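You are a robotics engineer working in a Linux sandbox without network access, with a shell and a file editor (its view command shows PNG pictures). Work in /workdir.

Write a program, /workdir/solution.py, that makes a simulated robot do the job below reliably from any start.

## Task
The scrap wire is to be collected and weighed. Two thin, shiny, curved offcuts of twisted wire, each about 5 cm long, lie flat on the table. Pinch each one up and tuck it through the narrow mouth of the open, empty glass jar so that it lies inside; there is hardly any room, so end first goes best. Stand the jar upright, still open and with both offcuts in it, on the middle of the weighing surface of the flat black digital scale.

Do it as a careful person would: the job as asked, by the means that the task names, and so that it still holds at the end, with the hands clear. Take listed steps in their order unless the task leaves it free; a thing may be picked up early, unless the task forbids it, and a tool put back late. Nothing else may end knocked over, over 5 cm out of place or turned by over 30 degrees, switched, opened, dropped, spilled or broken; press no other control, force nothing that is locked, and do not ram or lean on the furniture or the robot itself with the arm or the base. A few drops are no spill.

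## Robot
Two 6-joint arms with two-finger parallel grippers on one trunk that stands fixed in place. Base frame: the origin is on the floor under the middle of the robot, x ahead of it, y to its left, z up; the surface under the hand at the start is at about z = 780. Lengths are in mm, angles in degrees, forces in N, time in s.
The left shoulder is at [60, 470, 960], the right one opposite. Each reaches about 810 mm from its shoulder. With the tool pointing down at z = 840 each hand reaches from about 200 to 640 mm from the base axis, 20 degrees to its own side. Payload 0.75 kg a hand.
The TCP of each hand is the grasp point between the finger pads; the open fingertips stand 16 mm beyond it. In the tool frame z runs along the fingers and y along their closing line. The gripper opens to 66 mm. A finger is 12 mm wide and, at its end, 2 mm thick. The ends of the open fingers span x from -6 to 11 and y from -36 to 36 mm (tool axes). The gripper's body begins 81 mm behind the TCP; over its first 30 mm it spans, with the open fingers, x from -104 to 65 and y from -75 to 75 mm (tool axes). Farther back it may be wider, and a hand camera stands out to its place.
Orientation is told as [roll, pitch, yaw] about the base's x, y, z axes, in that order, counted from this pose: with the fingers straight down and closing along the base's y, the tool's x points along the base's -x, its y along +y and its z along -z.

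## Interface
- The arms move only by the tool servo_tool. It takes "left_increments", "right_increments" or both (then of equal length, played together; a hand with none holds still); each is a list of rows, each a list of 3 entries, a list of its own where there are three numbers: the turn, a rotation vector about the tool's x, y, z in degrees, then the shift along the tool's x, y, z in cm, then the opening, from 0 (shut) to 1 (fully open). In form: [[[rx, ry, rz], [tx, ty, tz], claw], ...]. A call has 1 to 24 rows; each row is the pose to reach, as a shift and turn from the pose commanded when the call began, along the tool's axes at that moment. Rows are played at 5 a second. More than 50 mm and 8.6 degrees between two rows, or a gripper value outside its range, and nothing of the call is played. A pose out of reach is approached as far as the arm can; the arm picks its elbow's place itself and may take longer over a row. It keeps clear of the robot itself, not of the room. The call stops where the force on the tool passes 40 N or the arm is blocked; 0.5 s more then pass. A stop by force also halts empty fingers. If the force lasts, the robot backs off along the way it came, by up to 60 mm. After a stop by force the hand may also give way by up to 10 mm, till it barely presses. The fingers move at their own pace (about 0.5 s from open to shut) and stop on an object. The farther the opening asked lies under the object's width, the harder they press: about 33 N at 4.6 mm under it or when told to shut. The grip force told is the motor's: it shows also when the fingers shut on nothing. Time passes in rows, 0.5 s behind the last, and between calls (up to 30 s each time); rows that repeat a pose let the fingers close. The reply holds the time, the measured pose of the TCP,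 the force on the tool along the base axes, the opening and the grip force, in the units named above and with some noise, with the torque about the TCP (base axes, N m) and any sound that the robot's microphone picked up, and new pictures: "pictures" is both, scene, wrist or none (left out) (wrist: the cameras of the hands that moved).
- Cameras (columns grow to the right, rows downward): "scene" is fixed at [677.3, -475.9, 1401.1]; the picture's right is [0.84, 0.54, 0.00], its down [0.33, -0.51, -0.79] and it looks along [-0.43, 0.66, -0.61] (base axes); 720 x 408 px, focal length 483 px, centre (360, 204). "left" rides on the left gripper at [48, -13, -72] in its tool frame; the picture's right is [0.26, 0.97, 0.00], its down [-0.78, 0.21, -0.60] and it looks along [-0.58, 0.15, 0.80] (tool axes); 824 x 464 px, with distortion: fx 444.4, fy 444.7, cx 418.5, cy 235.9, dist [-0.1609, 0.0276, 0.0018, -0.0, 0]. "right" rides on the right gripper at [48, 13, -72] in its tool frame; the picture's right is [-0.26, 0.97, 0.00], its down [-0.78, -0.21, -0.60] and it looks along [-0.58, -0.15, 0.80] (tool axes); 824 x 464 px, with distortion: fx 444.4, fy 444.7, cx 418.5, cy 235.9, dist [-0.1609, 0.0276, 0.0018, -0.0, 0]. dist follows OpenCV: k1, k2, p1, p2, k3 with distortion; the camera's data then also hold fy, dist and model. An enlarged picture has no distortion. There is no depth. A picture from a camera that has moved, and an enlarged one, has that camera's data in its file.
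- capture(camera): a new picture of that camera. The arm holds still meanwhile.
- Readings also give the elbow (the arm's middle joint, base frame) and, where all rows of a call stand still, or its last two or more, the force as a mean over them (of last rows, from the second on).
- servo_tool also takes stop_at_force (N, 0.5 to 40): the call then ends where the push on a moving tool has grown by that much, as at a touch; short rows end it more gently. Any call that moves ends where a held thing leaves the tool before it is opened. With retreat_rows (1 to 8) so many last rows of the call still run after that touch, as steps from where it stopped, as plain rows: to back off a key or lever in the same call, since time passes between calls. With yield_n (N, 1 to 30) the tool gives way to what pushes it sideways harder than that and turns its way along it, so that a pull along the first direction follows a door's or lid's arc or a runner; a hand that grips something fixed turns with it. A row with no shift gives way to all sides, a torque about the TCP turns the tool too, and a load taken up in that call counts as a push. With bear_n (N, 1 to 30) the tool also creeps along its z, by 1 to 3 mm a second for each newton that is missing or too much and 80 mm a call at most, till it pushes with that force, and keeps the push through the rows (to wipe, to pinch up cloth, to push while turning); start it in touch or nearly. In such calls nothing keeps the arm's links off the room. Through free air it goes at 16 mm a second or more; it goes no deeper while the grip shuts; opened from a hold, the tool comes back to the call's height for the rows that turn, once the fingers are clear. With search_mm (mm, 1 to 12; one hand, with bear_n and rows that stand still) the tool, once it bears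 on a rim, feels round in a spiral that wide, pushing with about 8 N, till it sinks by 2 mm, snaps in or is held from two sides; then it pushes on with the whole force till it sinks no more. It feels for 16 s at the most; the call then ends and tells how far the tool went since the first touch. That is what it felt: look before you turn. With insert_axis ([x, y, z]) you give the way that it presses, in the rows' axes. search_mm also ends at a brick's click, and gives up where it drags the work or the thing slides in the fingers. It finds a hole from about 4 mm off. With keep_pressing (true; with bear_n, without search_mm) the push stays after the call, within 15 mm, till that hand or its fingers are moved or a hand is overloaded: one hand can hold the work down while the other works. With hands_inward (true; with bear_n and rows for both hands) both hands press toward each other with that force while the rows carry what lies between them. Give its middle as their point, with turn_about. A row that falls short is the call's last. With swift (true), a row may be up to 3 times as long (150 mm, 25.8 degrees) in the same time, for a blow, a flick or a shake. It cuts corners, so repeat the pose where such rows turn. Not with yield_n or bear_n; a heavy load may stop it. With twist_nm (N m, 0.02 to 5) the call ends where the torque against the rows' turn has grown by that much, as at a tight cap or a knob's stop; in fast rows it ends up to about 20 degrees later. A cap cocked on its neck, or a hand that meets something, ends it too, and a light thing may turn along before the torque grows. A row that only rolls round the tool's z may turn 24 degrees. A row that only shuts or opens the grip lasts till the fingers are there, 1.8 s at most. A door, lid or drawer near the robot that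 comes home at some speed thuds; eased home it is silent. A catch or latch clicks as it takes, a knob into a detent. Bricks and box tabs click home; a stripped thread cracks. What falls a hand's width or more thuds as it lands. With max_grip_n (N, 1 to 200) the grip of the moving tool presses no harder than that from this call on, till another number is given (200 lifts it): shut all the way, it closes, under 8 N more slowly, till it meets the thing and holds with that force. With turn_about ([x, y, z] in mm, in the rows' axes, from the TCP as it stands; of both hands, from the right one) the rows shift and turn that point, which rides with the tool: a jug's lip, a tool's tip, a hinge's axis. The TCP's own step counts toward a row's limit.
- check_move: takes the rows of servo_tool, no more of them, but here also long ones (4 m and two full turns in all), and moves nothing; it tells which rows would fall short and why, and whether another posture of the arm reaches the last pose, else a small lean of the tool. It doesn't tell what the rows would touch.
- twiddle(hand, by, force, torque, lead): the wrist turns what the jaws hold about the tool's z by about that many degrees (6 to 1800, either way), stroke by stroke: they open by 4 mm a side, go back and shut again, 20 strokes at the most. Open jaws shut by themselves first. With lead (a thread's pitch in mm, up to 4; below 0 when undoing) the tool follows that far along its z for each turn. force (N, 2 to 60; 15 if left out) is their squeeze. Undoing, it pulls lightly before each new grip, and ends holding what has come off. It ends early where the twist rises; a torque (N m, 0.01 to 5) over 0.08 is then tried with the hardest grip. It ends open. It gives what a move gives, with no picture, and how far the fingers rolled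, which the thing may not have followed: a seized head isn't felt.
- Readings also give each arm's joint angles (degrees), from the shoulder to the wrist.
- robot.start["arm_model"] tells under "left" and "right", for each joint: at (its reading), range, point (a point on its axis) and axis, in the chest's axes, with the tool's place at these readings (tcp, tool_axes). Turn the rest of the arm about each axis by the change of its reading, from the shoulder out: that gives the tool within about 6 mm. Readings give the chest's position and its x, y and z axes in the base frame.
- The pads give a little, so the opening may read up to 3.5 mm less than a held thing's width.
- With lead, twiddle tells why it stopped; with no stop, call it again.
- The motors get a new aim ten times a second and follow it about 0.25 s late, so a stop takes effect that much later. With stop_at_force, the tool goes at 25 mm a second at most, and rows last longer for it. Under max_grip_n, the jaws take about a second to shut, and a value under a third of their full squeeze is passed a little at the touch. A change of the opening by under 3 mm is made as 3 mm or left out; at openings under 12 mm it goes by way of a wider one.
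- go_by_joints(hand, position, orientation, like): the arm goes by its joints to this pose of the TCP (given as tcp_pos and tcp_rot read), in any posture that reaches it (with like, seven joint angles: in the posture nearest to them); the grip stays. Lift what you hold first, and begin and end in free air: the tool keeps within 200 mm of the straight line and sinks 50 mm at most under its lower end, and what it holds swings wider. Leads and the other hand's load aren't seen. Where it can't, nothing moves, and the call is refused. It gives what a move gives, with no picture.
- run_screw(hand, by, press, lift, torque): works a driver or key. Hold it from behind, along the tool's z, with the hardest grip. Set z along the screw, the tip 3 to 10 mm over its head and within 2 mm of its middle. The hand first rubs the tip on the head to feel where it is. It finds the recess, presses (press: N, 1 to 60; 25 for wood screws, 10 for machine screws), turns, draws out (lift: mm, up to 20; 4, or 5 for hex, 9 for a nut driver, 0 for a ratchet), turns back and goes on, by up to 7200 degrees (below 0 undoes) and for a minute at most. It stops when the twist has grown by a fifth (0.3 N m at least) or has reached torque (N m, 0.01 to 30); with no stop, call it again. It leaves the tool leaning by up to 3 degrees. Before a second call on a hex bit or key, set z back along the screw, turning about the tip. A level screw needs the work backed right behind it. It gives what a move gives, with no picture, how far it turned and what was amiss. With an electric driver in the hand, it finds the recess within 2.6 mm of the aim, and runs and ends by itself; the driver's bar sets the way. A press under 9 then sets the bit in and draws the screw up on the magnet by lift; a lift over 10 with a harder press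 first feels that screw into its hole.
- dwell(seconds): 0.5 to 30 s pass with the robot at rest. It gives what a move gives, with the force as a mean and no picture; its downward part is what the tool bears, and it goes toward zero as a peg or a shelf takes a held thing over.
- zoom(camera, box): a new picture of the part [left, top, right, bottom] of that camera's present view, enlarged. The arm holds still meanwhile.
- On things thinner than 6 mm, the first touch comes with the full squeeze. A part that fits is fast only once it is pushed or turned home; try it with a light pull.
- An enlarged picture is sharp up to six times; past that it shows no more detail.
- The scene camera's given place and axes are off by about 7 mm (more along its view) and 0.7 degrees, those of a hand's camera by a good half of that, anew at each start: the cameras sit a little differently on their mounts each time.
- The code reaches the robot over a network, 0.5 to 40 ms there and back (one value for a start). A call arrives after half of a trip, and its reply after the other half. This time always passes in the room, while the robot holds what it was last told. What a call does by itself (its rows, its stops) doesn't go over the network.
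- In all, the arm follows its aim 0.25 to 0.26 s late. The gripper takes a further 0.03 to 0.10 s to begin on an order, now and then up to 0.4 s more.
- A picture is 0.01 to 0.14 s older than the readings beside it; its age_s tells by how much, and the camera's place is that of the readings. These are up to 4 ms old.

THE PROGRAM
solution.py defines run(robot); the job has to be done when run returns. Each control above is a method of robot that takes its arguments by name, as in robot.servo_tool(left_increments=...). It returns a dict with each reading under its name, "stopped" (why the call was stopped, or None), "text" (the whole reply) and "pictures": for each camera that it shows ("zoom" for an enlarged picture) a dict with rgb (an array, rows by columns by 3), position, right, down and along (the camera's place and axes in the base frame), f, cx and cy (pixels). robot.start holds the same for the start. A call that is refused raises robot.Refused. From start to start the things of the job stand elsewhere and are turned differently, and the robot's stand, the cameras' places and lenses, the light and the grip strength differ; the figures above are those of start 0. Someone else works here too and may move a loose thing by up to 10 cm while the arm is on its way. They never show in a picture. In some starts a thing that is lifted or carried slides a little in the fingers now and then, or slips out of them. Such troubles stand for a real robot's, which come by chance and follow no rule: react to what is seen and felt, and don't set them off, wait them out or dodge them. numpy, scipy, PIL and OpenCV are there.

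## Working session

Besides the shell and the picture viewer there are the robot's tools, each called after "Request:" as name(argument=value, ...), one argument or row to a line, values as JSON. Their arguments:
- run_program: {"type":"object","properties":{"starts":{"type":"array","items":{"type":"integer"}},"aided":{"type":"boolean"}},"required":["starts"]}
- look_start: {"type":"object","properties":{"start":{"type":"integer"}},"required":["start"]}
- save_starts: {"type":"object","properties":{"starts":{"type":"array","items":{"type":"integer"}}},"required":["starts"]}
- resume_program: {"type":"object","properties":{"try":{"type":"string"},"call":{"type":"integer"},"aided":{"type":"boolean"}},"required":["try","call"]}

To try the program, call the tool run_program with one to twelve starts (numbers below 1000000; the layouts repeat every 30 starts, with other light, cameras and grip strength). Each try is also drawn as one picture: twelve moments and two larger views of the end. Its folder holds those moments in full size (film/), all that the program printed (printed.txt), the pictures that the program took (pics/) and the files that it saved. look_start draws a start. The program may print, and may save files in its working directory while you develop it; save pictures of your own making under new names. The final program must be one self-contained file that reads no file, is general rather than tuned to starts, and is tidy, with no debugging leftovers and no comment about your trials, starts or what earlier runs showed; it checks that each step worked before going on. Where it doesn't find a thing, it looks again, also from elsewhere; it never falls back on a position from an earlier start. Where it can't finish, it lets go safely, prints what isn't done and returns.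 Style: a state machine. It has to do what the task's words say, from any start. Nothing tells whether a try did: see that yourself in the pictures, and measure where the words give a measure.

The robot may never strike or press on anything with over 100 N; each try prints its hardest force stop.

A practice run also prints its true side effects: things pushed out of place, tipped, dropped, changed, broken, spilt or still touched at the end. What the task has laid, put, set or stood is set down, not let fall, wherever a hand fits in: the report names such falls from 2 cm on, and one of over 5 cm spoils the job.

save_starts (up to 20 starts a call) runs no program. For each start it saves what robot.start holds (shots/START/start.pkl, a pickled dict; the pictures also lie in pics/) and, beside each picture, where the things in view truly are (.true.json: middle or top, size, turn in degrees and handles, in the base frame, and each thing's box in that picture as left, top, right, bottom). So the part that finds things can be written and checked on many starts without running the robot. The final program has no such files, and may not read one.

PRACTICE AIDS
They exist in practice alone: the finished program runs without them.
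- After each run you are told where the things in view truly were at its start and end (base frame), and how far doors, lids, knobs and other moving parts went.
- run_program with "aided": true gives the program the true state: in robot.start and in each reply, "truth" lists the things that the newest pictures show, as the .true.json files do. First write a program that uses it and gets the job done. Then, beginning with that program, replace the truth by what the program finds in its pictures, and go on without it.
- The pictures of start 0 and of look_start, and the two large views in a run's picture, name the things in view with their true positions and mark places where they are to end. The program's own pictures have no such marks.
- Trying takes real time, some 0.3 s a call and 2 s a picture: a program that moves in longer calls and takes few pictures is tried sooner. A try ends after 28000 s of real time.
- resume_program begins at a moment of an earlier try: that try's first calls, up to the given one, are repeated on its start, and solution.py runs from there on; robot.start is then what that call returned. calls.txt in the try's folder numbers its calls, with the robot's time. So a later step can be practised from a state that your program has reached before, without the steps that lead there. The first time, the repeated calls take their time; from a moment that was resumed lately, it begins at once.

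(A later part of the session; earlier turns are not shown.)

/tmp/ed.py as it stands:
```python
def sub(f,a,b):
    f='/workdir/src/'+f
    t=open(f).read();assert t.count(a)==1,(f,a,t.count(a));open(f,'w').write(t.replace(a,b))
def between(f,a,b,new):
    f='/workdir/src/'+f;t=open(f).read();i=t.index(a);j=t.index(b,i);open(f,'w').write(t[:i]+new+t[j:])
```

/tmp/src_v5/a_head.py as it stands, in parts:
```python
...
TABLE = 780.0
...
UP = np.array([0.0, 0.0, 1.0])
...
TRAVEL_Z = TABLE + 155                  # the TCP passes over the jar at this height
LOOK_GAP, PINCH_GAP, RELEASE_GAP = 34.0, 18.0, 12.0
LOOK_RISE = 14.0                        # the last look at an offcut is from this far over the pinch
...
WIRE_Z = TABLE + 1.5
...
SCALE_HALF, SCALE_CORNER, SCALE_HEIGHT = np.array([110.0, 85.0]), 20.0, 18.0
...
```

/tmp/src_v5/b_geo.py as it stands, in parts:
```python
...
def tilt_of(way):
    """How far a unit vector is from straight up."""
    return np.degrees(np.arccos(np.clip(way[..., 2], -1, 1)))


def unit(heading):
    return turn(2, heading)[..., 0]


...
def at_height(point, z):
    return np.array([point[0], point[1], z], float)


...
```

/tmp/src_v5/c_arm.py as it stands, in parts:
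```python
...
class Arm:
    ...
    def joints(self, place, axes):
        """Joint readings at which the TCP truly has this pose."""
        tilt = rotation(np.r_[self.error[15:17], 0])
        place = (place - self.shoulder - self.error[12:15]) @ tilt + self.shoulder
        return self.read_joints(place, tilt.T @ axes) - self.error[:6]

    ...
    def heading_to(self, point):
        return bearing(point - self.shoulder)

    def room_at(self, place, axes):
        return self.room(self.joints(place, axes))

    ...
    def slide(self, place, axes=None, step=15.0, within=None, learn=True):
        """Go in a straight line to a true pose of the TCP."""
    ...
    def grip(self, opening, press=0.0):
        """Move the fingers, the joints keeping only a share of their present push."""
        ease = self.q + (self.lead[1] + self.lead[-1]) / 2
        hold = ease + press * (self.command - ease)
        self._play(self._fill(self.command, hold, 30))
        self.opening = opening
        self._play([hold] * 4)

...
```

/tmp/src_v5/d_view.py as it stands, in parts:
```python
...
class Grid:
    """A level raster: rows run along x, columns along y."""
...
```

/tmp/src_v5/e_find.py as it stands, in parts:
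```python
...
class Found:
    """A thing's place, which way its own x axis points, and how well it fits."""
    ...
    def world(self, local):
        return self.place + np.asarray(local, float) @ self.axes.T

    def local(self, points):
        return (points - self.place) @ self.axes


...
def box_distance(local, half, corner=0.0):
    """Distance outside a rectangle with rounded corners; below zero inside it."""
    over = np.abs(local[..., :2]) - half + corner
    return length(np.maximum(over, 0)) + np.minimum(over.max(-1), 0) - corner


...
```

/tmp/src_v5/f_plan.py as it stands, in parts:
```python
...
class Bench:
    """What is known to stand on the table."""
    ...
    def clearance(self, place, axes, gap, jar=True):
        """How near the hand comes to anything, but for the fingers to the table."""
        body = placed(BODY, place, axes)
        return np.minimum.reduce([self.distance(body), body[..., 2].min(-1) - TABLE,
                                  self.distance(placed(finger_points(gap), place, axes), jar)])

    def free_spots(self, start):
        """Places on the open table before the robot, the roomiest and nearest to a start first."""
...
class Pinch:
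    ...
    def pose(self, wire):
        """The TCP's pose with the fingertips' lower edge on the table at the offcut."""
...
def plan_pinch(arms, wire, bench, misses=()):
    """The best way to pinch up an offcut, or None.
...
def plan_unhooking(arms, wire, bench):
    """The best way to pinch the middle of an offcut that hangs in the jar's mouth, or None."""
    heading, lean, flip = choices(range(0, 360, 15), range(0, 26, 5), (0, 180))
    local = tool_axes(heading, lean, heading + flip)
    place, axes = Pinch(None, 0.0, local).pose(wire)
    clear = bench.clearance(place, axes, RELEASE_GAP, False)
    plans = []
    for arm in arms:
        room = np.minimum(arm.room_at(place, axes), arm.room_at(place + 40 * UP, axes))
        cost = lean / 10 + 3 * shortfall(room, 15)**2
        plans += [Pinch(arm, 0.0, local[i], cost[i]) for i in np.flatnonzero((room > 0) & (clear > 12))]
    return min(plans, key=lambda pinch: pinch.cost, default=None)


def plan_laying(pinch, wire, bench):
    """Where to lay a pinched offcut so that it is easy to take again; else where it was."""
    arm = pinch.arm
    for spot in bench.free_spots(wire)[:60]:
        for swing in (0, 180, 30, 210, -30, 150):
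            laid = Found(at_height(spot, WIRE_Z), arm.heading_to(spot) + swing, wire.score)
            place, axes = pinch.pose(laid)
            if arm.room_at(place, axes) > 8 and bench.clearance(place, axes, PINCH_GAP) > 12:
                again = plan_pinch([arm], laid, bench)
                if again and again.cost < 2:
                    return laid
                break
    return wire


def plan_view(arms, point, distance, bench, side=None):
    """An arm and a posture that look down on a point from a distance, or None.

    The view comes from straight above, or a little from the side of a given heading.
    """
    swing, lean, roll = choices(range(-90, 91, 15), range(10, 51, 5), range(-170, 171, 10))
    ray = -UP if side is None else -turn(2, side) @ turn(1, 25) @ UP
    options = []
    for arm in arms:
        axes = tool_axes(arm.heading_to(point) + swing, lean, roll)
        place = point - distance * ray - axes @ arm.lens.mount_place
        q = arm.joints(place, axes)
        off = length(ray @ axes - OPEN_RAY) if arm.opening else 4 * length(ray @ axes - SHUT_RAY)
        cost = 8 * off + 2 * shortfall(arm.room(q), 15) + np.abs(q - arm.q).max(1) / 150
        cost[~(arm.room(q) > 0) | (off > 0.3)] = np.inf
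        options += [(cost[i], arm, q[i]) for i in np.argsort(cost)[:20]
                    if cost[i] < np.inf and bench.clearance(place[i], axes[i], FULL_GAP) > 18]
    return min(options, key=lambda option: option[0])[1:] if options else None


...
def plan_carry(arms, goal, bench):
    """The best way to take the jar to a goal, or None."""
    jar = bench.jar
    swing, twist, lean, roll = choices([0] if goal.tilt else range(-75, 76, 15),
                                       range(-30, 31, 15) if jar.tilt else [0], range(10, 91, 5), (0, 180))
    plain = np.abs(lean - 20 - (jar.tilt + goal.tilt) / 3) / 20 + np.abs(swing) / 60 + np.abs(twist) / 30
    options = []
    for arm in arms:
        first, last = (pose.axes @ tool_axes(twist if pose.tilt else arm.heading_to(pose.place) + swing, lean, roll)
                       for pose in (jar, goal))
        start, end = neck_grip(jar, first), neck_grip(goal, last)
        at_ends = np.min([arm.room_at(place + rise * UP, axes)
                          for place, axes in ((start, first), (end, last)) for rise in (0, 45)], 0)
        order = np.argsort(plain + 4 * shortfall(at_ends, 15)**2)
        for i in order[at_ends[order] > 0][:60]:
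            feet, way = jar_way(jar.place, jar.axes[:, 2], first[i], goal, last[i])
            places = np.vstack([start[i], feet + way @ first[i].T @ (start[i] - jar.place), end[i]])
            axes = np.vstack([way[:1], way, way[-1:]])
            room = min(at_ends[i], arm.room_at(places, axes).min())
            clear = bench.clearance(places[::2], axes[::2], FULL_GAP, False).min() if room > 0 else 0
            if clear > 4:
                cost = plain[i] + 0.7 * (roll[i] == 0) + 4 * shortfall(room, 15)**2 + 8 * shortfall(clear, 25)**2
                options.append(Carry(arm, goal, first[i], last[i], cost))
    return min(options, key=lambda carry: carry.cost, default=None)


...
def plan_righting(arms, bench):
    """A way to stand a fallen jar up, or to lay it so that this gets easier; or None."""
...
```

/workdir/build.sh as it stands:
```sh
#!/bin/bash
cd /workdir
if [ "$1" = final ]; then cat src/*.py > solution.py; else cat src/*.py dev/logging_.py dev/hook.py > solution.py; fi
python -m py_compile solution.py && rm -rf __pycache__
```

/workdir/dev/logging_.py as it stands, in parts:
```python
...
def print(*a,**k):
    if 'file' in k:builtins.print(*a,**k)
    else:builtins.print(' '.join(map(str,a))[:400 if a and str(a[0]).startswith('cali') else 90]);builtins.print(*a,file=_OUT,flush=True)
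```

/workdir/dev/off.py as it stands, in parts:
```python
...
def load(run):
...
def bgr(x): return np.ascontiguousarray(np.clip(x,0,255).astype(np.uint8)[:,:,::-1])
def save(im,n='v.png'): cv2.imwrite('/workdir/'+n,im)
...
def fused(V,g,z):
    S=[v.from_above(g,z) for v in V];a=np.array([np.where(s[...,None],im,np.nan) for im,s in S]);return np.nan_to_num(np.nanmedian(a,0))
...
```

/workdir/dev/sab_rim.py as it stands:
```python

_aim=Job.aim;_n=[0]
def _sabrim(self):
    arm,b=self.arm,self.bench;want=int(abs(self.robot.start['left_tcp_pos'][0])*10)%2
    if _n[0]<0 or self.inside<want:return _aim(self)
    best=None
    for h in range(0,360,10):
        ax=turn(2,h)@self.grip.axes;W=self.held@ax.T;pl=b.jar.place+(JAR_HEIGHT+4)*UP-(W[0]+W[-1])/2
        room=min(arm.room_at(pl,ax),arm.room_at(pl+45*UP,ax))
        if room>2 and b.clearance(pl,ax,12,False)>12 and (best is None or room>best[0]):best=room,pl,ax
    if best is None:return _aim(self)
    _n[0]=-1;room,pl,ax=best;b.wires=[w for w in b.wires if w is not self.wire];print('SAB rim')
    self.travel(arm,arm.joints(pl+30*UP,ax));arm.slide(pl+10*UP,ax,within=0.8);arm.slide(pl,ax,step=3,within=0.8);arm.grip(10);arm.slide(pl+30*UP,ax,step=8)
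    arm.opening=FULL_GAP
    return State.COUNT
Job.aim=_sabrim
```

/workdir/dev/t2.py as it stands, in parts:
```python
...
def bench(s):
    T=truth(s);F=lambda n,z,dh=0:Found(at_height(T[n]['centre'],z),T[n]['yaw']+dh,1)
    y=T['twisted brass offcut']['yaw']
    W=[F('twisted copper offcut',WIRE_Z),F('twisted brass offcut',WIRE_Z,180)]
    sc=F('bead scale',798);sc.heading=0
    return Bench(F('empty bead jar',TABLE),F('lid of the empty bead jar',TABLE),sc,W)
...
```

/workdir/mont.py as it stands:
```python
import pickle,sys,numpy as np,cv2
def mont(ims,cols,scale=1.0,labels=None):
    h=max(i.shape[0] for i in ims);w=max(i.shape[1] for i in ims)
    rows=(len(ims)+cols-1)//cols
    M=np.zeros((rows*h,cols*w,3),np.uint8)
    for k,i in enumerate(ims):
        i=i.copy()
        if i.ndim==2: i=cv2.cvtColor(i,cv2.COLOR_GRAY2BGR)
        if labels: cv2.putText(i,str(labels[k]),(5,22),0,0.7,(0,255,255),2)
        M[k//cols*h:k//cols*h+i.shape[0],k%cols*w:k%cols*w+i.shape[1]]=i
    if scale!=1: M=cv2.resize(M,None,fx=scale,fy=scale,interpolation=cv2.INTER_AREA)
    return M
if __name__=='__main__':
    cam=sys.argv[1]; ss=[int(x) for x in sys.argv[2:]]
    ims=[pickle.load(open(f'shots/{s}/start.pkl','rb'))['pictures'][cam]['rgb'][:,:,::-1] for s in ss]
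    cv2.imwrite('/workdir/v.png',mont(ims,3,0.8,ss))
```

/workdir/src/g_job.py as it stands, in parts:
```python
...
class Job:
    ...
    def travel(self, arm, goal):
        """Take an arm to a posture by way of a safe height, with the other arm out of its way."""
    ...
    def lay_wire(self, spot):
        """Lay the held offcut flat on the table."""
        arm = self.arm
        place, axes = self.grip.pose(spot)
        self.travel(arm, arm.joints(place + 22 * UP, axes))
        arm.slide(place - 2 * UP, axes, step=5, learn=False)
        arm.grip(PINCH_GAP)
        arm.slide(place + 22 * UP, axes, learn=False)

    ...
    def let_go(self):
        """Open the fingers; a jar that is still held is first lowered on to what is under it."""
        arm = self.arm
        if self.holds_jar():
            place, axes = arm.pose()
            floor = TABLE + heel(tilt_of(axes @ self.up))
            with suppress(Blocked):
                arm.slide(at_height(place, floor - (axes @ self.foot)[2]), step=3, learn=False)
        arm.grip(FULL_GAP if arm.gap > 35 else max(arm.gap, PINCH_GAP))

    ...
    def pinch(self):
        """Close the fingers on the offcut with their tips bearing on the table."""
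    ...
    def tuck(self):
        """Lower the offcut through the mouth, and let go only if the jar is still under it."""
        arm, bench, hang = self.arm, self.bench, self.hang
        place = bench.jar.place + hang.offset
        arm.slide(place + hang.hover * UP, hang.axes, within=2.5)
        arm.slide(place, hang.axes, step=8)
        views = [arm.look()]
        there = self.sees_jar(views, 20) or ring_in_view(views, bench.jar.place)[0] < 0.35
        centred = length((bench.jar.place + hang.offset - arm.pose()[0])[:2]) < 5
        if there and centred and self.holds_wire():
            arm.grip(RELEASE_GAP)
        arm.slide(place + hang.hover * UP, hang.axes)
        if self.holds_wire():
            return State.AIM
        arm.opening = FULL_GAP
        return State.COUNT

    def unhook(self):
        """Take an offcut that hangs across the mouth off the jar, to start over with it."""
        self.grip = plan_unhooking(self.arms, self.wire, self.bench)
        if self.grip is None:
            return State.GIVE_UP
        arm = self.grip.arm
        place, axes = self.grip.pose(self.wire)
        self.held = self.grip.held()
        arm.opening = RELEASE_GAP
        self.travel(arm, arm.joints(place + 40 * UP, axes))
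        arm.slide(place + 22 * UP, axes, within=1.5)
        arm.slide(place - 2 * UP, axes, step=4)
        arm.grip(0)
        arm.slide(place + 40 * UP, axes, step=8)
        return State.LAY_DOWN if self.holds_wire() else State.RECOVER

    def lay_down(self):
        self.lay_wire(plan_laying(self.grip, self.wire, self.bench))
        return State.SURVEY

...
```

View /workdir/v.png

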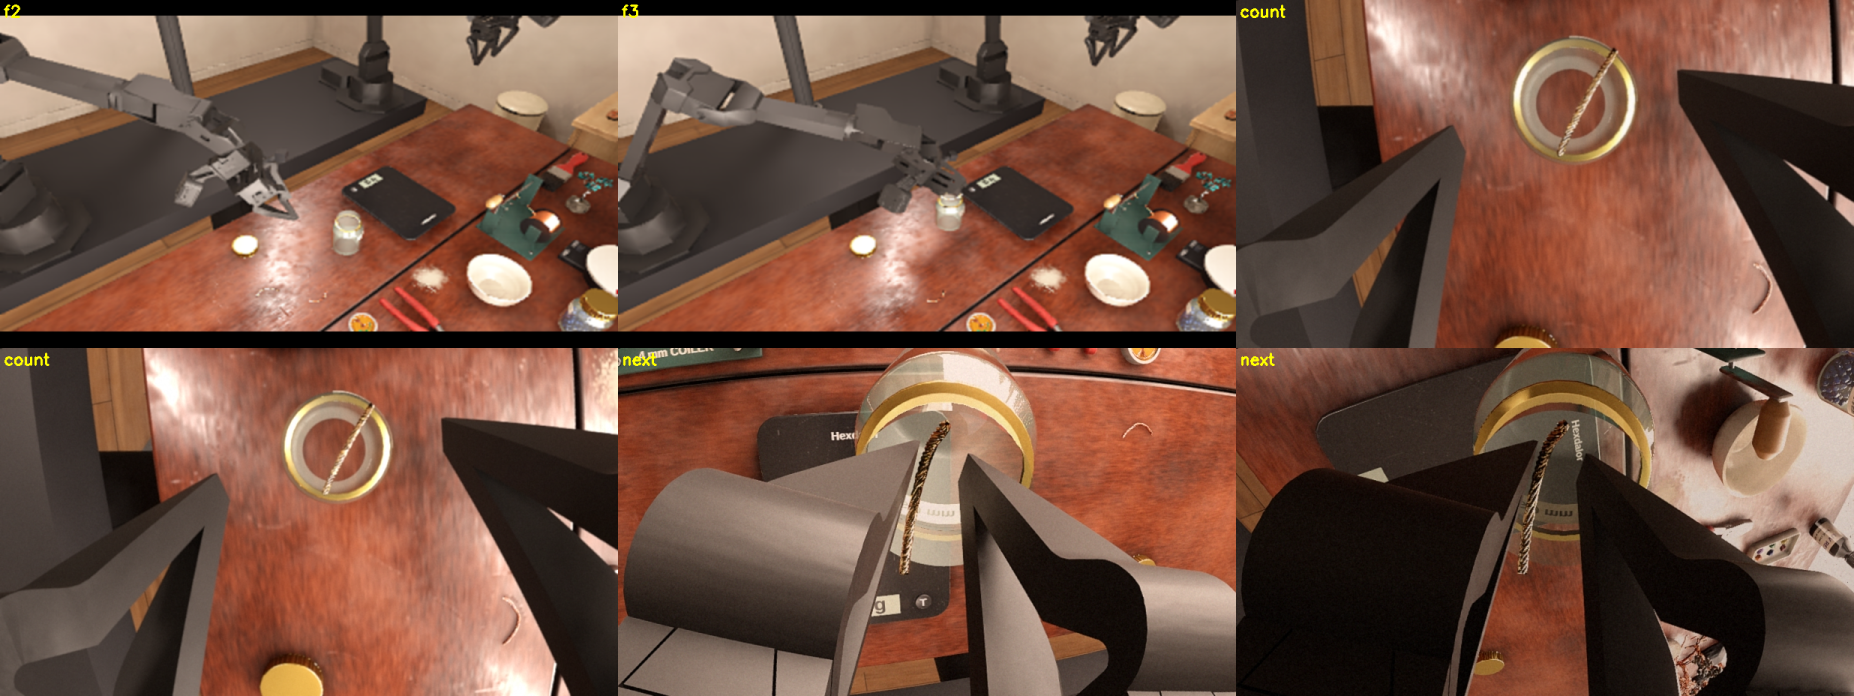

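```bash
cd /workdir; python - <<'E'
exec(open('/tmp/ed.py').read())
between('f_plan.py','def plan_laying','def plan_view','''def plan_laying(arms, pinch, wire, bench):
    """Where to lay a pinched offcut so that it is easy to take again; else where it was."""
    arm, best, least = pinch.arm, wire, np.inf
    for spot in bench.free_spots(wire)[:60]:
        for swing in (0, 180, 30, 210, -30, 150, 90, -90):
            laid = Found(at_height(spot, WIRE_Z), arm.heading_to(spot) + swing, wire.score)
            place, axes = pinch.pose(laid)
            if arm.room_at(place, axes) > 8 and bench.clearance(place, axes, PINCH_GAP) > 12:
                again = plan_pinch(arms, laid, bench)
                if again and again.cost < least:
                    best, least = laid, again.cost
                break
        if least < 2:
            break
    return best


''')
sub('g_job.py','plan_laying(self.grip,','plan_laying(self.arms, self.grip,')
sub('g_job.py','''        arm.grip(PINCH_GAP)
        arm.slide(place + 22 * UP, axes, learn=False)''','''        arm.grip(RELEASE_GAP)
        arm.slide(place + 22 * UP, axes, learn=False)''')
sub('g_job.py','max(arm.gap, PINCH_GAP)','max(arm.gap, RELEASE_GAP)')
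sub('g_job.py','''        arm.opening = RELEASE_GAP
        self.travel(arm, arm.joints(place + 40 * UP, axes))''','''        arm.opening = MOUTH_GAP
        self.travel(arm, arm.joints(place + 40 * UP, axes))''')
sub('f_plan.py','''    clear = bench.clearance(place, axes, RELEASE_GAP, False)
    plans''','''    clear = bench.clearance(place, axes, MOUTH_GAP, False)
    plans''')
sub('a_head.py','LOOK_GAP, PINCH_GAP, RELEASE_GAP = 34.0, 18.0, 12.0','LOOK_GAP, PINCH_GAP, RELEASE_GAP, MOUTH_GAP = 34.0, 18.0, 12.0, 10.0')
E
sed -n '/== unhook/,/== recover/p' runs/023_start103/log.txt | cut -c1-150 | head -22; grep 'wire_on_rim' runs/023_start103/log.txt | head -6
```

```text
== unhook inside 0
    l 20 tcp [549.2 120.9 916.3] q [34.7 49.4 39.8  2.1 82.1 -0.8] lead [-0.1 -0.2 -1.1  0.1  0.3  0.2] gap 12.5 F [-20.  12.  -3.] t 130.2
    l 3 tcp [549.8 121.1 896.5] q [34.8 49.8 42.7  1.7 78.9 -0.9] lead [ 0.2 -0.5  0.5 -0.1 -0.7 -0.1] gap 12.5 F [ 6. -4.  7.] t 131.3
    l 7 tcp [548.8 120.6 870.5] q [34.9 50.4 46.7  1.7 74.2 -1. ] lead [ 0.1 -0.3 -0.2  0.2 -0.1 -0.1] gap 12.2 F [ 7. -5.  9.] t 133.2
    l 1 tcp [548.8 120.6 870.4] q [34.9 50.4 46.7  1.7 74.2 -1. ] lead [ 0.  -1.3 -0.5 -0.   0.1  0.1] gap 12.2 F [ 2. -2.  0.] t 133.9
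    l 4 tcp [548.3 121.1 871. ] q [34.9 50.3 46.7  1.7 74.5 -0.8] lead [ 0.  -1.3 -0.4 -0.  -0.3 -0. ] gap 0.4 F [-7.  4.  0.] t 135.4
    l 7 tcp [548.1 119.  913.4] q [35.  50.  39.1  2.  82.6 -0.9] lead [-0.  -2.8 -0.4 -0.  -0.2  0. ] gap 0.4 F [-6.  4. -7.] t 137.4
== recover inside 0
== unhook inside 0
    l 22 tcp [552.1 126.8 914.1] q [34.5 49.1 40.8  0.8 81.5  4.9] lead [ 0.1 -0.3 -1.  -0.1 -0.2 -0.4] gap 12.2 F [-25.  18.  -4.] t 228.7
    l 3 tcp [553.1 125.9 897.6] q [34.6 49.5 43.1  0.8 78.6  4.7] lead [ 0.1 -0.4  0.3 -0.  -0.5 -0.2] gap 12.2 F [ 6. -2.  7.] t 229.8
    l 8 tcp [553.  126.3 871.5] q [34.6 50.2 46.8  0.7 74.2  4.7] lead [ 0.  -0.4 -0.   0.1 -0.2  0.1] gap 12.2 F [-1.  1.  4.] t 232.1
    l 1 tcp [552.9 126.3 871. ] q [34.5 50.3 46.7  0.8 74.3  4.7] lead [ 0.  -1.1 -0.3 -0.  -0.2 -0.1] gap 12.2 F [-9.  5. -1.] t 232.8
    l 4 tcp [552.8 126.  871.2] q [34.5 50.2 46.8  0.9 74.1  4.6] lead [ 0.  -1.1 -0.4 -0.1 -0.1 -0.1] gap 1.5 F [-8.  5. -0.] t 234.4
    l 7 tcp [551.9 126.7 902.4] q [34.5 50.2 40.9  0.9 81.2  4.7] lead [ 0.  -2.7 -1.3 -0.1  0.5  0. ] gap 1.5 F [-2.  2. -8.] t 236.3
== lay_down inside 0
    l 16 tcp [356.5  93.  820.9] q [51.  29.6 95.4  2.5 45.9 -0.5] lead [ 0.3 -0.2  0.1 -0.4 -0.3  0.6] gap 1.5 F [ 3. -4.  6.] t 242.1
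    l 7 tcp [356.3  93.1 797.3] q [51.3 32.4 95.9  1.9 42.8 -0.1] lead [ 0.2 -0.1  0.3 -0.1 -0.6  0.2] gap 1.5 F [ 4. -2. 10.] t 244.1
    l 1 tcp [356.3  93.1 797.3] q [51.3 32.3 96.   1.9 42.7 -0.1] lead [ 0.  -1.  -0.6  0.1  0.2 -0.1] gap 1.5 F [-2.  1.  0.] t 244.8
    l 4 tcp [356.   92.7 797.5] q [51.3 32.3 96.   2.  42.7 -0.1] lead [ 0.  -1.  -0.6 -0.   0.1 -0.1] gap 17.9 F [-2.  2. -1.] t 246.3
    l 3 tcp [356.   93.7 814.9] q [51.2 30.5 95.1  1.8 46.   0.1] lead [ 0.1 -2.5 -0.8 -0.1  0.2  0.1] gap 17.9 F [ -0.   1. -10.] t 247.4
== survey inside 0
   wire_on_rim [([569.4, 131.0, 859.8], 96, 0.17)]
   wire_on_rim [([551.6, 127.5, 859.8], 144, 0.96)]
   wire_on_rim [([551.6, 128.1, 859.8], 144, 0.93)]
   wire_on_rim [([554.3, 133.7, 859.0], 150, 0.97)]
   wire_on_rim [([554.4, 134.4, 859.0], 153, 0.96)]
   wire_on_rim [([559.8, 128.9, 859.8], 90, 0.0)]
```

```bash
cd /workdir; ./build.sh; cat dev/sab_rim.py >> solution.py; python -m py_compile solution.py; cp -r src /tmp/src_v6
```

```text
(no output)
```

Request:
run_program(
  starts=[115,114,17],
)

```text
start 115: the program ran to its end; ended at 514 s after 287 calls; force stops 0; side effects: none; picture: runs/024_start115/film.png
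truly, at the start (base frame, mm): twisted copper offcut middle [508.0, -110.0, 781.0], turned -88.0 degrees; empty bead jar middle [443.0, 17.0, 826.0], turned 131.0 degrees; twisted brass offcut middle [440.0, -178.0, 781.0], turned -111.0 degrees; bead scale pan top [438.0, 200.0, 798.0], turned -90.0 degrees; lid of the empty bead jar middle [320.0, -150.0, 787.0], turned -90.0 degrees; bead scale tare button middle [334.0, 145.0, 799.0], slid to -0.0 (shut 0.0, open 2.0); bead scale middle [420.0, 200.0, 789.0], turned -90.0 degrees; tree pendant in its resin mould middle [605.0, -95.0, 786.0], turned -90.0 degrees; coiler crank middle [605.0, 262.0, 899.0], turned to 0.0 degrees (shut 0.0, open 360.0); lacy copper tree middle [651.0, -339.0, 846.0], turned -90.0 degrees; pliers middle [671.0, -18.0, 788.0], turned 0.0 degrees
truly, at the end (base frame, mm): twisted copper offcut middle [433.0, 194.0, 803.0], turned 105.0 degrees; empty bead jar middle [440.0, 199.0, 844.0], turned 146.0 degrees; twisted brass offcut middle [441.0, 199.0, 805.0], turned 30.0 degrees; bead scale pan top [438.0, 200.0, 798.0], turned -90.0 degrees; trailing bead plant middle [603.0, -447.0, 837.0], turned -90.0 degrees; coiler crank middle [605.0, 262.0, 899.0], turned to 0.0 degrees (shut 0.0, open 360.0); flat copper tree middle [608.0, -561.0, 821.0], turned -90.0 degrees; dusting brush middle [605.0, 630.0, 788.0], turned -90.0 degrees; bead scale middle [420.0, 200.0, 789.0], turned -90.0 degrees; mixed chip tree middle [710.0, -467.0, 843.0], turned -90.0 degrees; lacy copper tree middle [651.0, -339.0, 846.0], turned -90.0 degrees; little copper tree middle [611.0, -653.0, 820.0], turned -90.0 degrees; coiler reel middle [678.0, 350.0, 820.0], turned to 0.0 degrees (shut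 0.0, open 360.0); turquoise sapling set in fresh resin middle [688.0, 519.0, 830.0], turned -90.0 degrees; lime bead wisteria middle [712.0, -594.0, 850.0], turned -90.0 degrees; olive pebble tree middle [738.0, -366.0, 850.0], turned -90.0 degrees
truly, parts that move: bead scale tare button slides from 0 (shut) to 2 (open) mm: -0 at the start, -0 to -0 on the way, -0 at the end; coiler crank turns from 0 (shut) to 360 (open) degrees: 0 at the start, 0 to 0 on the way, 0 at the end; coiler reel turns from 0 (shut) to 360 (open) degrees: 0 at the start, 0 to 0 on the way, 0 at the end; turntable switch slides from 0 (shut) to 16 (open) mm: 0 at the start, 0 to 0 on the way, 0 at the end; turntable plate turns from 0 (shut) to 360 (open) degrees: 0 at the start, 0 to 0 on the way, 0 at the end
SAB rim
cali surv coun choo appr pinc lift coun unho reco surv coun unho reco surv coun unho lay_ surv coun choo appr pinc lift aim tuck coun choo appr pinc lift aim tuck coun choo chec gras carr coun choo insp with

start 114: the program ran to its end; ended at 477 s after 263 calls; force stops 1, the hardest at 43 N; side effects: jar empty tipped; picture: runs/024_start114/film.png
truly, at the start (base frame, mm): twisted copper offcut middle [525.0, -26.0, 781.0], turned 27.0 degrees; empty bead jar middle [504.0, 84.0, 826.0], turned 70.0 degrees; twisted brass offcut middle [284.0, 45.0, 781.0], turned -15.0 degrees; bead scale pan top [438.0, 300.0, 798.0], turned -90.0 degrees; lid of the empty bead jar middle [320.0, -50.0, 787.0], turned -90.0 degrees; bead scale tare button middle [334.0, 245.0, 799.0], slid to -0.0 (shut 0.0, open 2.0); bead scale middle [420.0, 300.0, 789.0], turned -90.0 degrees; coiler crank middle [605.0, 362.0, 899.0], turned to 0.0 degrees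 (shut 0.0, open 360.0); tree pendant in its resin mould middle [605.0, 5.0, 786.0], turned -90.0 degrees
truly, at the end (base frame, mm): twisted copper offcut middle [522.0, 145.0, 785.0], turned -62.0 degrees; empty bead jar middle [528.0, 128.0, 810.0], turned 26.0 degrees; twisted brass offcut middle [531.0, 129.0, 788.0], turned 154.0 degrees; bead scale pan top [438.0, 300.0, 798.0], turned -90.0 degrees; coiler crank middle [605.0, 362.0, 899.0], turned to 0.0 degrees (shut 0.0, open 360.0); bead scale middle [420.0, 300.0, 789.0], turned -90.0 degrees; flat copper tree middle [608.0, -461.0, 821.0], turned -90.0 degrees; bead scale tare button middle [334.0, 245.0, 799.0], slid to -0.0 (shut 0.0, open 2.0); trailing bead plant middle [603.0, -347.0, 837.0], turned -90.0 degrees; little copper tree middle [611.0, -553.0, 820.0], turned -90.0 degrees; small bead plant middle [592.0, -635.0, 815.0], turned -90.0 degrees; coiler reel middle [678.0, 450.0, 820.0], turned to 0.0 degrees (shut 0.0, open 360.0); lime bead wisteria middle [712.0, -494.0, 850.0], turned -90.0 degrees; mixed chip tree middle [710.0, -367.0, 843.0], turned -90.0 degrees; bronze bead tree middle [698.0, -587.0, 820.0], turned -90.0 degrees; black chip tree middle [676.0, -687.0, 838.0], turned -90.0 degrees
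truly, parts that move: bead scale tare button slides from 0 (shut) to 2 (open) mm: -0 at the start, -0 to -0 on the way, -0 at the end; coiler crank turns from 0 (shut) to 360 (open) degrees: 0 at the start, 0 to 0 on the way, 0 at the end; coiler reel turns from 0 (shut) to 360 (open) degrees: 0 at the start, 0 to 0 on the way, 0 at the end; turntable switch slides from 0 (shut) to 16 (open) mm: 0 at the start, 0 to 0 on the way, 0 at the end
SAB rim
Trouble in PINCH: stopped in row 1 (left hand): the force on the tool passed its limit at 
Trouble in CARRY: stopped in row 12 (left hand): the held thing left the tool; the command
Not done: the jar was not seen standing on the middle of the scale.
cali surv coun choo appr pinc lift aim tuck coun choo appr pinc lift coun unho lay_ surv coun choo appr pinc reco surv coun choo appr pinc lift aim tuck coun choo chec gras carr reco surv choo give with

start 17: the program ran to its end; ended at 212 s after 114 calls; force stops 0; side effects: none; picture: runs/024_start17/film.png
truly, at the start (base frame, mm): twisted copper offcut middle [564.0, -54.0, 781.0], turned -85.0 degrees; empty bead jar middle [462.0, 130.0, 826.0], turned -35.0 degrees; twisted brass offcut middle [340.0, 74.0, 781.0], turned -81.0 degrees; bead scale pan top [488.0, 300.0, 798.0], turned -90.0 degrees; bead scale tare button middle [384.0, 245.0, 799.0], slid to -0.0 (shut 0.0, open 2.0); small bead plant middle [642.0, -636.0, 815.0], turned -90.0 degrees; garnet chip tree middle [662.0, -741.0, 821.0], turned -90.0 degrees; little copper tree middle [661.0, -554.0, 820.0], turned -90.0 degrees; black chip tree middle [726.0, -687.0, 838.0], turned -90.0 degrees; bead scale middle [470.0, 300.0, 789.0], turned -90.0 degrees; flat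 copper tree middle [658.0, -461.0, 821.0], turned -90.0 degrees; amber chip tree middle [694.0, -819.0, 862.0], turned -90.0 degrees; bronze bead tree middle [748.0, -587.0, 820.0], turned -90.0 degrees; bead lavender pot middle [657.0, -877.0, 833.0], turned -90.0 degrees; lid of the empty bead jar middle [370.0, -50.0, 787.0], turned -90.0 degrees
truly, at the end (base frame, mm): twisted copper offcut middle [489.0, 298.0, 803.0], turned 30.0 degrees; empty bead jar middle [490.0, 298.0, 844.0], turned -17.0 degrees; twisted brass offcut middle [491.0, 298.0, 806.0], turned 72.0 degrees; bead scale pan top [488.0, 300.0, 798.0], turned -90.0 degrees; coiler crank middle [655.0, 362.0, 899.0], turned to 0.0 degrees (shut 0.0, open 360.0); bead scale middle [470.0, 300.0, 789.0], turned -90.0 degrees; bead scale tare button middle [384.0, 245.0, 799.0], slid to -0.0 (shut 0.0, open 2.0); flat copper tree middle [658.0, -461.0, 821.0], turned -90.0 degrees; trailing bead plant middle [653.0, -347.0, 837.0], turned -90.0 degrees; little copper tree middle [661.0, -554.0, 820.0], turned -90.0 degrees; small bead plant middle [642.0, -636.0, 815.0], turned -90.0 degrees; coiler reel middle [728.0, 450.0, 820.0], turned to 0.0 degrees (shut 0.0, open 360.0)
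truly, parts that move: bead scale tare button slides from 0 (shut) to 2 (open) mm: -0 at the start, -0 to -0 on the way, -0 at the end; coiler crank turns from 0 (shut) to 360 (open) degrees: 0 at the start, 0 to 0 on the way, 0 at the end; coiler reel turns from 0 (shut) to 360 (open) degrees: 0 at the start, 0 to 0 on the way, 0 at the end; turntable switch slides from 0 (shut) to 16 (open) mm: 0 at the start, 0 to 0 on the way, 0 at the end
cali surv coun choo appr pinc lift aim tuck coun choo appr pinc lift aim tuck coun choo chec gras carr coun choo insp with
```

```bash
cd /workdir; tac runs/024_start114/log.txt | sed -n '1,/== grasp_jar/p' | tac | grep -v '  look' | cut -c1-200 | head -40; echo; sed -n '/== unhook/,/== recover/p' runs/024_start115/log.txt | grep -v '  look\|find_' | cut -c1-130 | grep -v '^    r' | head -18; grep 'wire_on_rim' runs/024_start115/log.txt | head -7
python - <<'E'
exec(open('/workdir/dev/off.py').read())
A,V,D=load('024_start114');B=D['B'];j=Found(**B['jar'])
g=Grid((300,-50),(720,420),0.8);im=bgr(fused(V[-14:],g,TABLE+31))
for p in j.world([[0,0,0],[0,0,93]]):cv2.circle(im,(int((p[1]+50)/0.8),int((p[0]-300)/0.8)),4,(0,255,0),-1)
f=cv2.imread(sorted(glob.glob('/workdir/runs/024_start114/film/*.png'))[-1])
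f=cv2.resize(f,(int(f.shape[1]*im.shape[0]/f.shape[0]),im.shape[0]));save(np.hstack([im,f]))
E
```

```text
== grasp_jar inside 2
    l 13 tcp [499.   93.1 919.3] q [  43.6   35.1   67.3   -7.7   57.9 -157.2] lead [ 0.2 -0.3 -0.6  0.4 -0.7 -0.2] gap 65.9 F [-16.  16.   0.] t 393.9
   find_jar [([503.9, 86.8, 780.0], 0, 0.68)]
    l 3 tcp [498.6  90.7 899.1] q [  43.6   36.3   69.2   -7.6   54.6 -156.6] lead [ 0.2 -0.3  0.3  0.3 -0.8  0.1] gap 65.9 F [ 3. -2.  6.] t 395.1
    l 6 tcp [496.4  89.7 874.2] q [  43.7   37.7   71.7   -7.5   50.6 -156.3] lead [ 0.1 -0.1 -0.1 -0.3 -0.5  0.2] gap 65.9 F [ 2. -2.  5.] t 396.8
    l 1 tcp [496.6  89.4 873.9] q [  43.8   37.7   71.8   -7.6   50.3 -156.2] lead [-0.1 -1.1 -0.4  0.1  0.  -0.1] gap 65.9 F [ 6. -6.  2.] t 397.5
    l 4 tcp [496.8  89.6 873.9] q [  43.7   37.7   71.8   -7.6   50.3 -156.2] lead [-0.1 -1.1 -0.4  0.1  0.  -0.1] gap 45.9 F [ 6. -5.  2.] t 399.1
== carry inside 2
    l 5 tcp [495.   91.5 893.1] q [  43.7   36.4   70.2   -7.3   54.1 -157. ] lead [-0.  -2.8 -1.5 -0.   0.7 -0.1] gap 45.9 F [  3.  -3. -10.] t 400.6
  BLOCKED stopped in row 12 (left hand): the held thing left the tool; the commanded pose is now the measured one | 
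    l 18 tcp [455.6 230.8 912.9] q [  34.7   13.4  104.4  -10.1   41.1 -151.3] lead [0. 0. 0. 0. 0. 0.] gap 0.0 F [-5.  2. -3.] t 404.0
Trouble in CARRY: stopped in row 12 (left hand): the held thing left the tool; the commanded pose is now the measured one
== recover inside 2
    l 1 tcp [455.9 230.3 913.3] q [  34.7   13.3  104.5  -10.    40.9 -151.3] lead [-0.1 -1.1 -0.4 -0.1 -0.  -0. ] gap 0.0 F [-0.  1. -7.] t 404.8
    l 4 tcp [456.5 229.7 913.9] q [  34.7   13.3  104.4  -10.    40.7 -151.3] lead [-0.1 -1.1 -0.3 -0.1  0.1 -0. ] gap 11.8 F [ 6. -4. -5.] t 406.3
    l 32 tcp [ 378.9  475.2 1099.3] q [ -0.8 -11.1  95.    0.7  89.6  -0.8] lead [ 0.5 -1.  -0.6 -0.7  0.4  1. ] gap 11.8 F [ 2. -2. -9.] t 413.7
== survey inside 2
    l 27 tcp [ 530.7  174.7 1019.1] q [  32.5   26.5   62.7    0.7   69.8 -159.5] lead [-0.   0.  -1.1  0.  -0.2 -0.3] gap 65.9 F [-17.  12.  -4.] t 420.9
    l 13 tcp [474.7 295.1 977.2] q [ 23.2   9.7  94.9   0.7  59.7 -90.1] lead [ 0.1 -2.6  0.6  0.  -0.4  0.3] gap 65.9 F [17. -8.  0.] t 424.0
    l 7 tcp [ 331.4  237.4 1019.4] q [ 41.4   0.3  97.4  -0.3  81.5 -40.1] lead [ 0.1 -2.   0.1 -0.   0.1  0.3] gap 65.9 F [ 12. -10.   2.] t 426.0
    l 7 tcp [ 293.1  115.6 1017.7] q [57.5 13.  81.2 -0.3 84.8 20.4] lead [ 0.2 -0.2 -1.1 -0.   0.6  0.4] gap 65.9 F [-9. 15. -8.] t 427.9
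    l 7 tcp [ 314.9   84.6 1020.9] q [47.  17.  78.3 24.4 80.9 36.9] lead [ 0.  -0.4 -0.3  0.2 -0.4  0.3] gap 65.9 F [-12.  13.  -5.] t 429.8
    l 13 tcp [361.8  42.3 980.4] q [ 64.7  33.1  60.2 -25.   84.9 132.1] lead [ 0.3 -0.  -1.1 -0.4  0.5  0.1] gap 65.9 F [-9. 22. -6.] t 433.0
    l 13 tcp [ 450.6  144.2 1017.5] q [ 40.    7.2  97.2   2.3  37.  158.4] lead [-0.3 -2.3  0.1  0.3 -0.5  0.1] gap 65.9 F [ 14. -13.   2.] t 436.1
    l 19 tcp [ 380.2  474.5 1098. ] q [ -0.2 -10.2  94.3  -0.2  90.4  -0.2] lead [-0.  -1.9 -0.3 -0.1  0.  -0.1] gap 65.9 F [  0.  -1. -10.] t 440.4
    r 26 tcp [ 531.9 -143.7 1016.8] q [  33.3   31.5   54.5    2.1   76.  -158.5] lead [ 0.3 -0.1 -0.9  0.  -0.2  0.1] gap 65.5 F [-19. -12.  -6.] t 447.4
    r 13 tcp [ 471.7 -264.3  975.8] q [ 25.7  11.7  92.1   0.9  63.5 -87.3] lead [-0.4 -2.1  0.1  0.1 -0.4 -0. ] gap 65.5 F [17.  9.  2.] t 450.6
    r 7 tcp [ 329.5 -203.6 1017.7] q [ 43.2   4.3  92.8   2.2  84.8 -38.5] lead [ 0.2 -1.8 -0.6  0.2  0.6  0.2] gap 65.5 F [ 8.  6. -3.] t 452.5
    r 7 tcp [ 290.4  -85.3 1018.2] q [58.  18.2 73.3  1.3 90.7 20.8] lead [-0.1  0.  -1.3  0.2  0.4  0.2] gap 65.5 F [ -8. -15.  -6.] t 454.6
    r 7 tcp [ 312.5  -54.9 1019.4] q [47.6 21.4 71.8 26.6 84.7 38.8] lead [-0.2  0.1 -1.4  0.6 -0.2  0.3] gap 65.5 F [-13. -14.  -5.] t 456.5
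    r 13 tcp [361.9  -9.6 978.7] q [ 64.3  41.6  45.4 -23.4  94.1 129. ] lead [ 0.   0.  -1.4 -0.1  0.4 -0.2] gap 65.5 F [-10. -22.  -6.] t 459.7
    r 13 tcp [ 452.1 -113.5 1016.9] q [ 41.2  11.1  91.7   1.1  41.5 162.2] lead [-0.3 -2.3  0.4  0.6 -0.6 -0.1] gap 65.5 F [14. 14.  3.] t 462.8
   find_scale [([418.0, 301.0, 798.0], 0, 0.8)]
   find_jar [([600.6, -317.4, 780.0], 0, 0.1)]
   find_jar [([593.9, -270.2, 798.0], 0, 0.07)]
   find_fallen_jar [([506.9, 173.3, 810.8], -63, 1.18, 'tilt', 90.4998865352124)]
   find_wires [([591.2, 167.5, 781.5], 106, 0.12), ([566.4, -340.0, 781.5], 280, 0.03), ([588.7, -302.0, 781.5], 168, 0.01), ([608.0, 212.3, 781.5], 40, 0.0), ([590.9, 204.7, 781.5], 244, -0.03), ([59
  bench [(array([506.90747004, 173.34019266, 810.80569182]), np.float64(1.18)), (array([322. , -48.5, 780. ]), 0.87), (array([418., 301., 798.]), 0.8)]
== choose inside 2
== give_up inside 2

== unhook inside 0
    l 22 tcp [441.4  14.8 912.6] q [ 49.8  46.6  46.3   1.   74.3 105.3] lead [-0.  -0.1 -0.5  0.2  0.3 -0.1] gap 9.5 F [ 4. -3.  
    l 3 tcp [441.6  14.8 895.3] q [ 49.7  47.6  47.8   1.   72.4 105.3] lead [-0.2 -0.6  0.5  0.1 -0.6 -0.3] gap 9.5 F [ 4. -6.  7
    l 7 tcp [442.1  15.3 870.8] q [ 49.6  48.6  50.7   1.1  68.5 105.1] lead [-0.1 -0.6  0.7  0.1 -0.8  0. ] gap 9.5 F [ 4. -5.  7
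    l 1 tcp [442.4  15.9 869.9] q [ 49.6  48.6  50.9   0.9  68.4 105.2] lead [ 0.  -1.  -0.3  0.1 -0.2  0. ] gap 9.5 F [-3.  3.  1
    l 4 tcp [442.1  15.5 869.9] q [ 49.6  48.6  50.9   1.1  68.4 105.1] lead [ 0.  -1.  -0.4 -0.1 -0.1  0.1] gap 0.0 F [-4.  4.  1
    l 7 tcp [440.9  16.1 901.3] q [ 49.7  48.2  45.5   1.   75.2 105.2] lead [-0.1 -3.2 -0.6 -0.  -0.1  0. ] gap 0.0 F [-2.  2. -9
== recover inside 0
== unhook inside 0
    l 28 tcp [430.2  16.7 909. ] q [  48.1   47.    46.3    8.    76.9 -134.7] lead [-0.  -0.3 -0.2  0.2  0.1 -0. ] gap 10.1 F [ 5
    l 2 tcp [432.2  18.5 892. ] q [  47.8   47.5   48.6    8.2   74.2 -134.8] lead [-0.1 -0.5 -0.1  0.1  0.   0.1] gap 10.1 F [ 5.
    l 7 tcp [430.7  17.7 871.2] q [  48.    48.2   51.4    8.3   70.7 -135.1] lead [ 0.1 -0.2 -0.1  0.1 -0.2 -0.2] gap 9.8 F [ 5. 
    l 1 tcp [430.9  18.  871.1] q [  48.    48.1   51.6    8.1   70.5 -135.1] lead [-0.1 -1.  -0.7  0.2  0.2 -0.1] gap 9.8 F [-9. 
    l 4 tcp [430.7  17.7 871.3] q [  48.    48.1   51.5    8.2   70.5 -135.1] lead [-0.1 -1.  -0.6  0.1  0.2 -0. ] gap 0.0 F [-6. 
    l 7 tcp [430.8  17.7 904.9] q [  48.    47.8   45.5    8.2   77.7 -134.4] lead [-0.1 -2.9 -0.5 -0.2 -0.   0.2] gap 0.0 F [-5. 
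== recover inside 0
== unhook inside 0
    l 22 tcp [435.9  20.3 910.8] q [47.7 46.6 46.8  7.4 76.2 96. ] lead [ 0.1 -0.3 -0.1  0.1 -0.1  0.1] gap 10.4 F [ 5. -5.  7.] t
   wire_on_rim [([445.0, 24.3, 859.0], 126, 0.02)]
   wire_on_rim [([448.6, 7.6, 859.8], 57, 0.95)]
   wire_on_rim [([448.9, 6.6, 859.8], 54, 0.92)]
   wire_on_rim [([434.9, 7.7, 859.0], 0, 0.95)]
   wire_on_rim [([435.3, 23.9, 859.8], 177, 0.96)]
   wire_on_rim [([440.7, 11.7, 859.0], 51, 0.94)]
   wire_on_rim [([440.6, 13.0, 859.0], 54, 0.96)]
```

View /workdir/v.png

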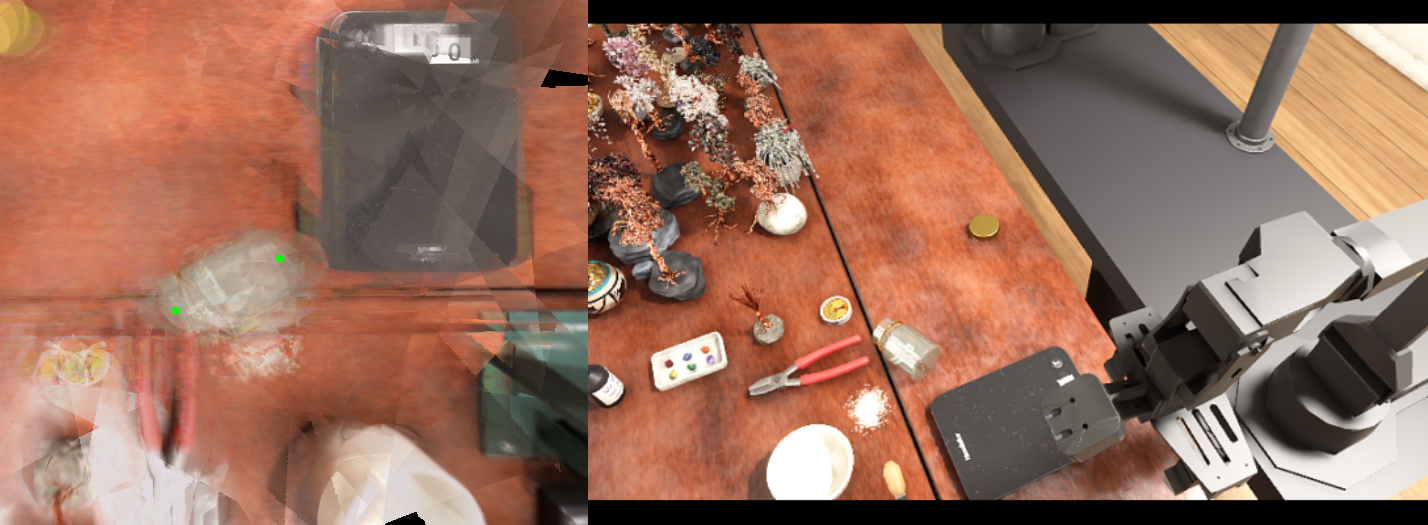

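```bash
cd /workdir; cat > dev/t32.py <<'E'
exec(open('/workdir/dev/off.py').read())
from multiprocessing import Pool
cv2.setNumThreads(1)
import time
A,V,D=load('024_start114');arms=list(A.values());B=D['B']
def mk(j,sc=None):return Bench(j,Found(**B['lid']),sc or Found(**B['scale']),[])
def one(a):
    sx,sy,x,y,h=a;sc=Found(np.array([sx,sy,798.]),0,1)
    j=Found(np.array([x,y,811.])-46*unit(h),h,1.2,90);b=mk(j,sc);b.lid=Found(np.array([sx-100,sy-350,780.]),0,1)
    if box_distance(sc.local(j.world([[0,0,0],[0,0,60]])),SCALE_HALF).min()<20:return '.'
    m=plan_righting(arms,b)
    return 'X' if m is None else ('2' if m.goal.tilt else '1')
if __name__=='__main__':
    t=time.time();m=plan_righting(arms,mk(Found(**B['jar'])));print('114:',m and (m.arm.side,m.goal.place,m.goal.heading,m.goal.tilt,round(m.cost,1),tilt_of(-m.first[:,2]).round()),time.time()-t)
    if len(sys.argv)>1:
      H=range(0,360,30)
      with Pool(4) as p:
        for sx,sy in((420,300),(470,200)):
            for x in(320,420,480,520,560):
                print(sx,sy,'x',x,*[f'y{sy-dy}:'+''.join(p.map(one,[(sx,sy,x,sy-dy,h) for h in H])) for dy in(130,190,270)])
E
time python dev/t32.py 1
```

```text
114: None 1.2659499645233154
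420 300 x 320 y170:11122222...1 y110:111112221111 y30:111112222111
420 300 x 420 y170:22112111...2 y110:211111111112 y30:211111111111
420 300 x 480 y170:22212111...2 y110:22211111111X y30:X21111111112
420 300 x 520 y170:XXXX2111...X y110:XX21111111XX y30:XX211111122X
420 300 x 560 y170:XXXX111112.X y110:XXX1111112XX y30:XXX1111121XX
470 200 x 320 y70:11111222.111 y10:111112221111 y-70:111112221111
470 200 x 420 y70:22212111...1 y10:211111111111 y-70:111111111111
470 200 x 480 y70:2X212111...2 y10:221111111112 y-70:221111111111
470 200 x 520 y70:XXX12111...X y10:X21111111112 y-70:2X2211111112
470 200 x 560 y70:XXXX2111...X y10:XX211111112X y-70:XXX11111112X
real	5m16.331s
user	9m51.250s
sys	0m0.:00s
```

```bash
cd /workdir; python - <<'E'
exec(open('/tmp/ed.py').read())
sub('f_plan.py','if jar.tilt else [0], range(10, 91, 5), (0, 180))','if jar.tilt else [0],\n                                       range(10, 121 if goal.tilt else 91, 5), (0, 180))')
E
sed -i 's/for x in(320,420,480,520,560)/for x in(480,520,560)/' dev/t32.py; time python dev/t32.py 1
```

```text
114: None 1.879899263381958
420 300 x 480 y170:22212111...2 y110:222111111112 y30:221111111112
420 300 x 520 y170:2XX22111...2 y110:222111111122 y30:222111111222
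420 300 x 560 y170:XXXX111112.X y110:XXX1111112XX y30:XXX1111121XX
470 200 x 480 y70:22212111...2 y10:221111111112 y-70:221111111111
470 200 x 520 y70:22X12111...2 y10:221111111112 y-70:222211111112
470 200 x 560 y70:2XXX2111...2 y10:222111111122 y-70:222111111122
real	2m33.725s
user	4m48.814s
sys	0m0.525s
```

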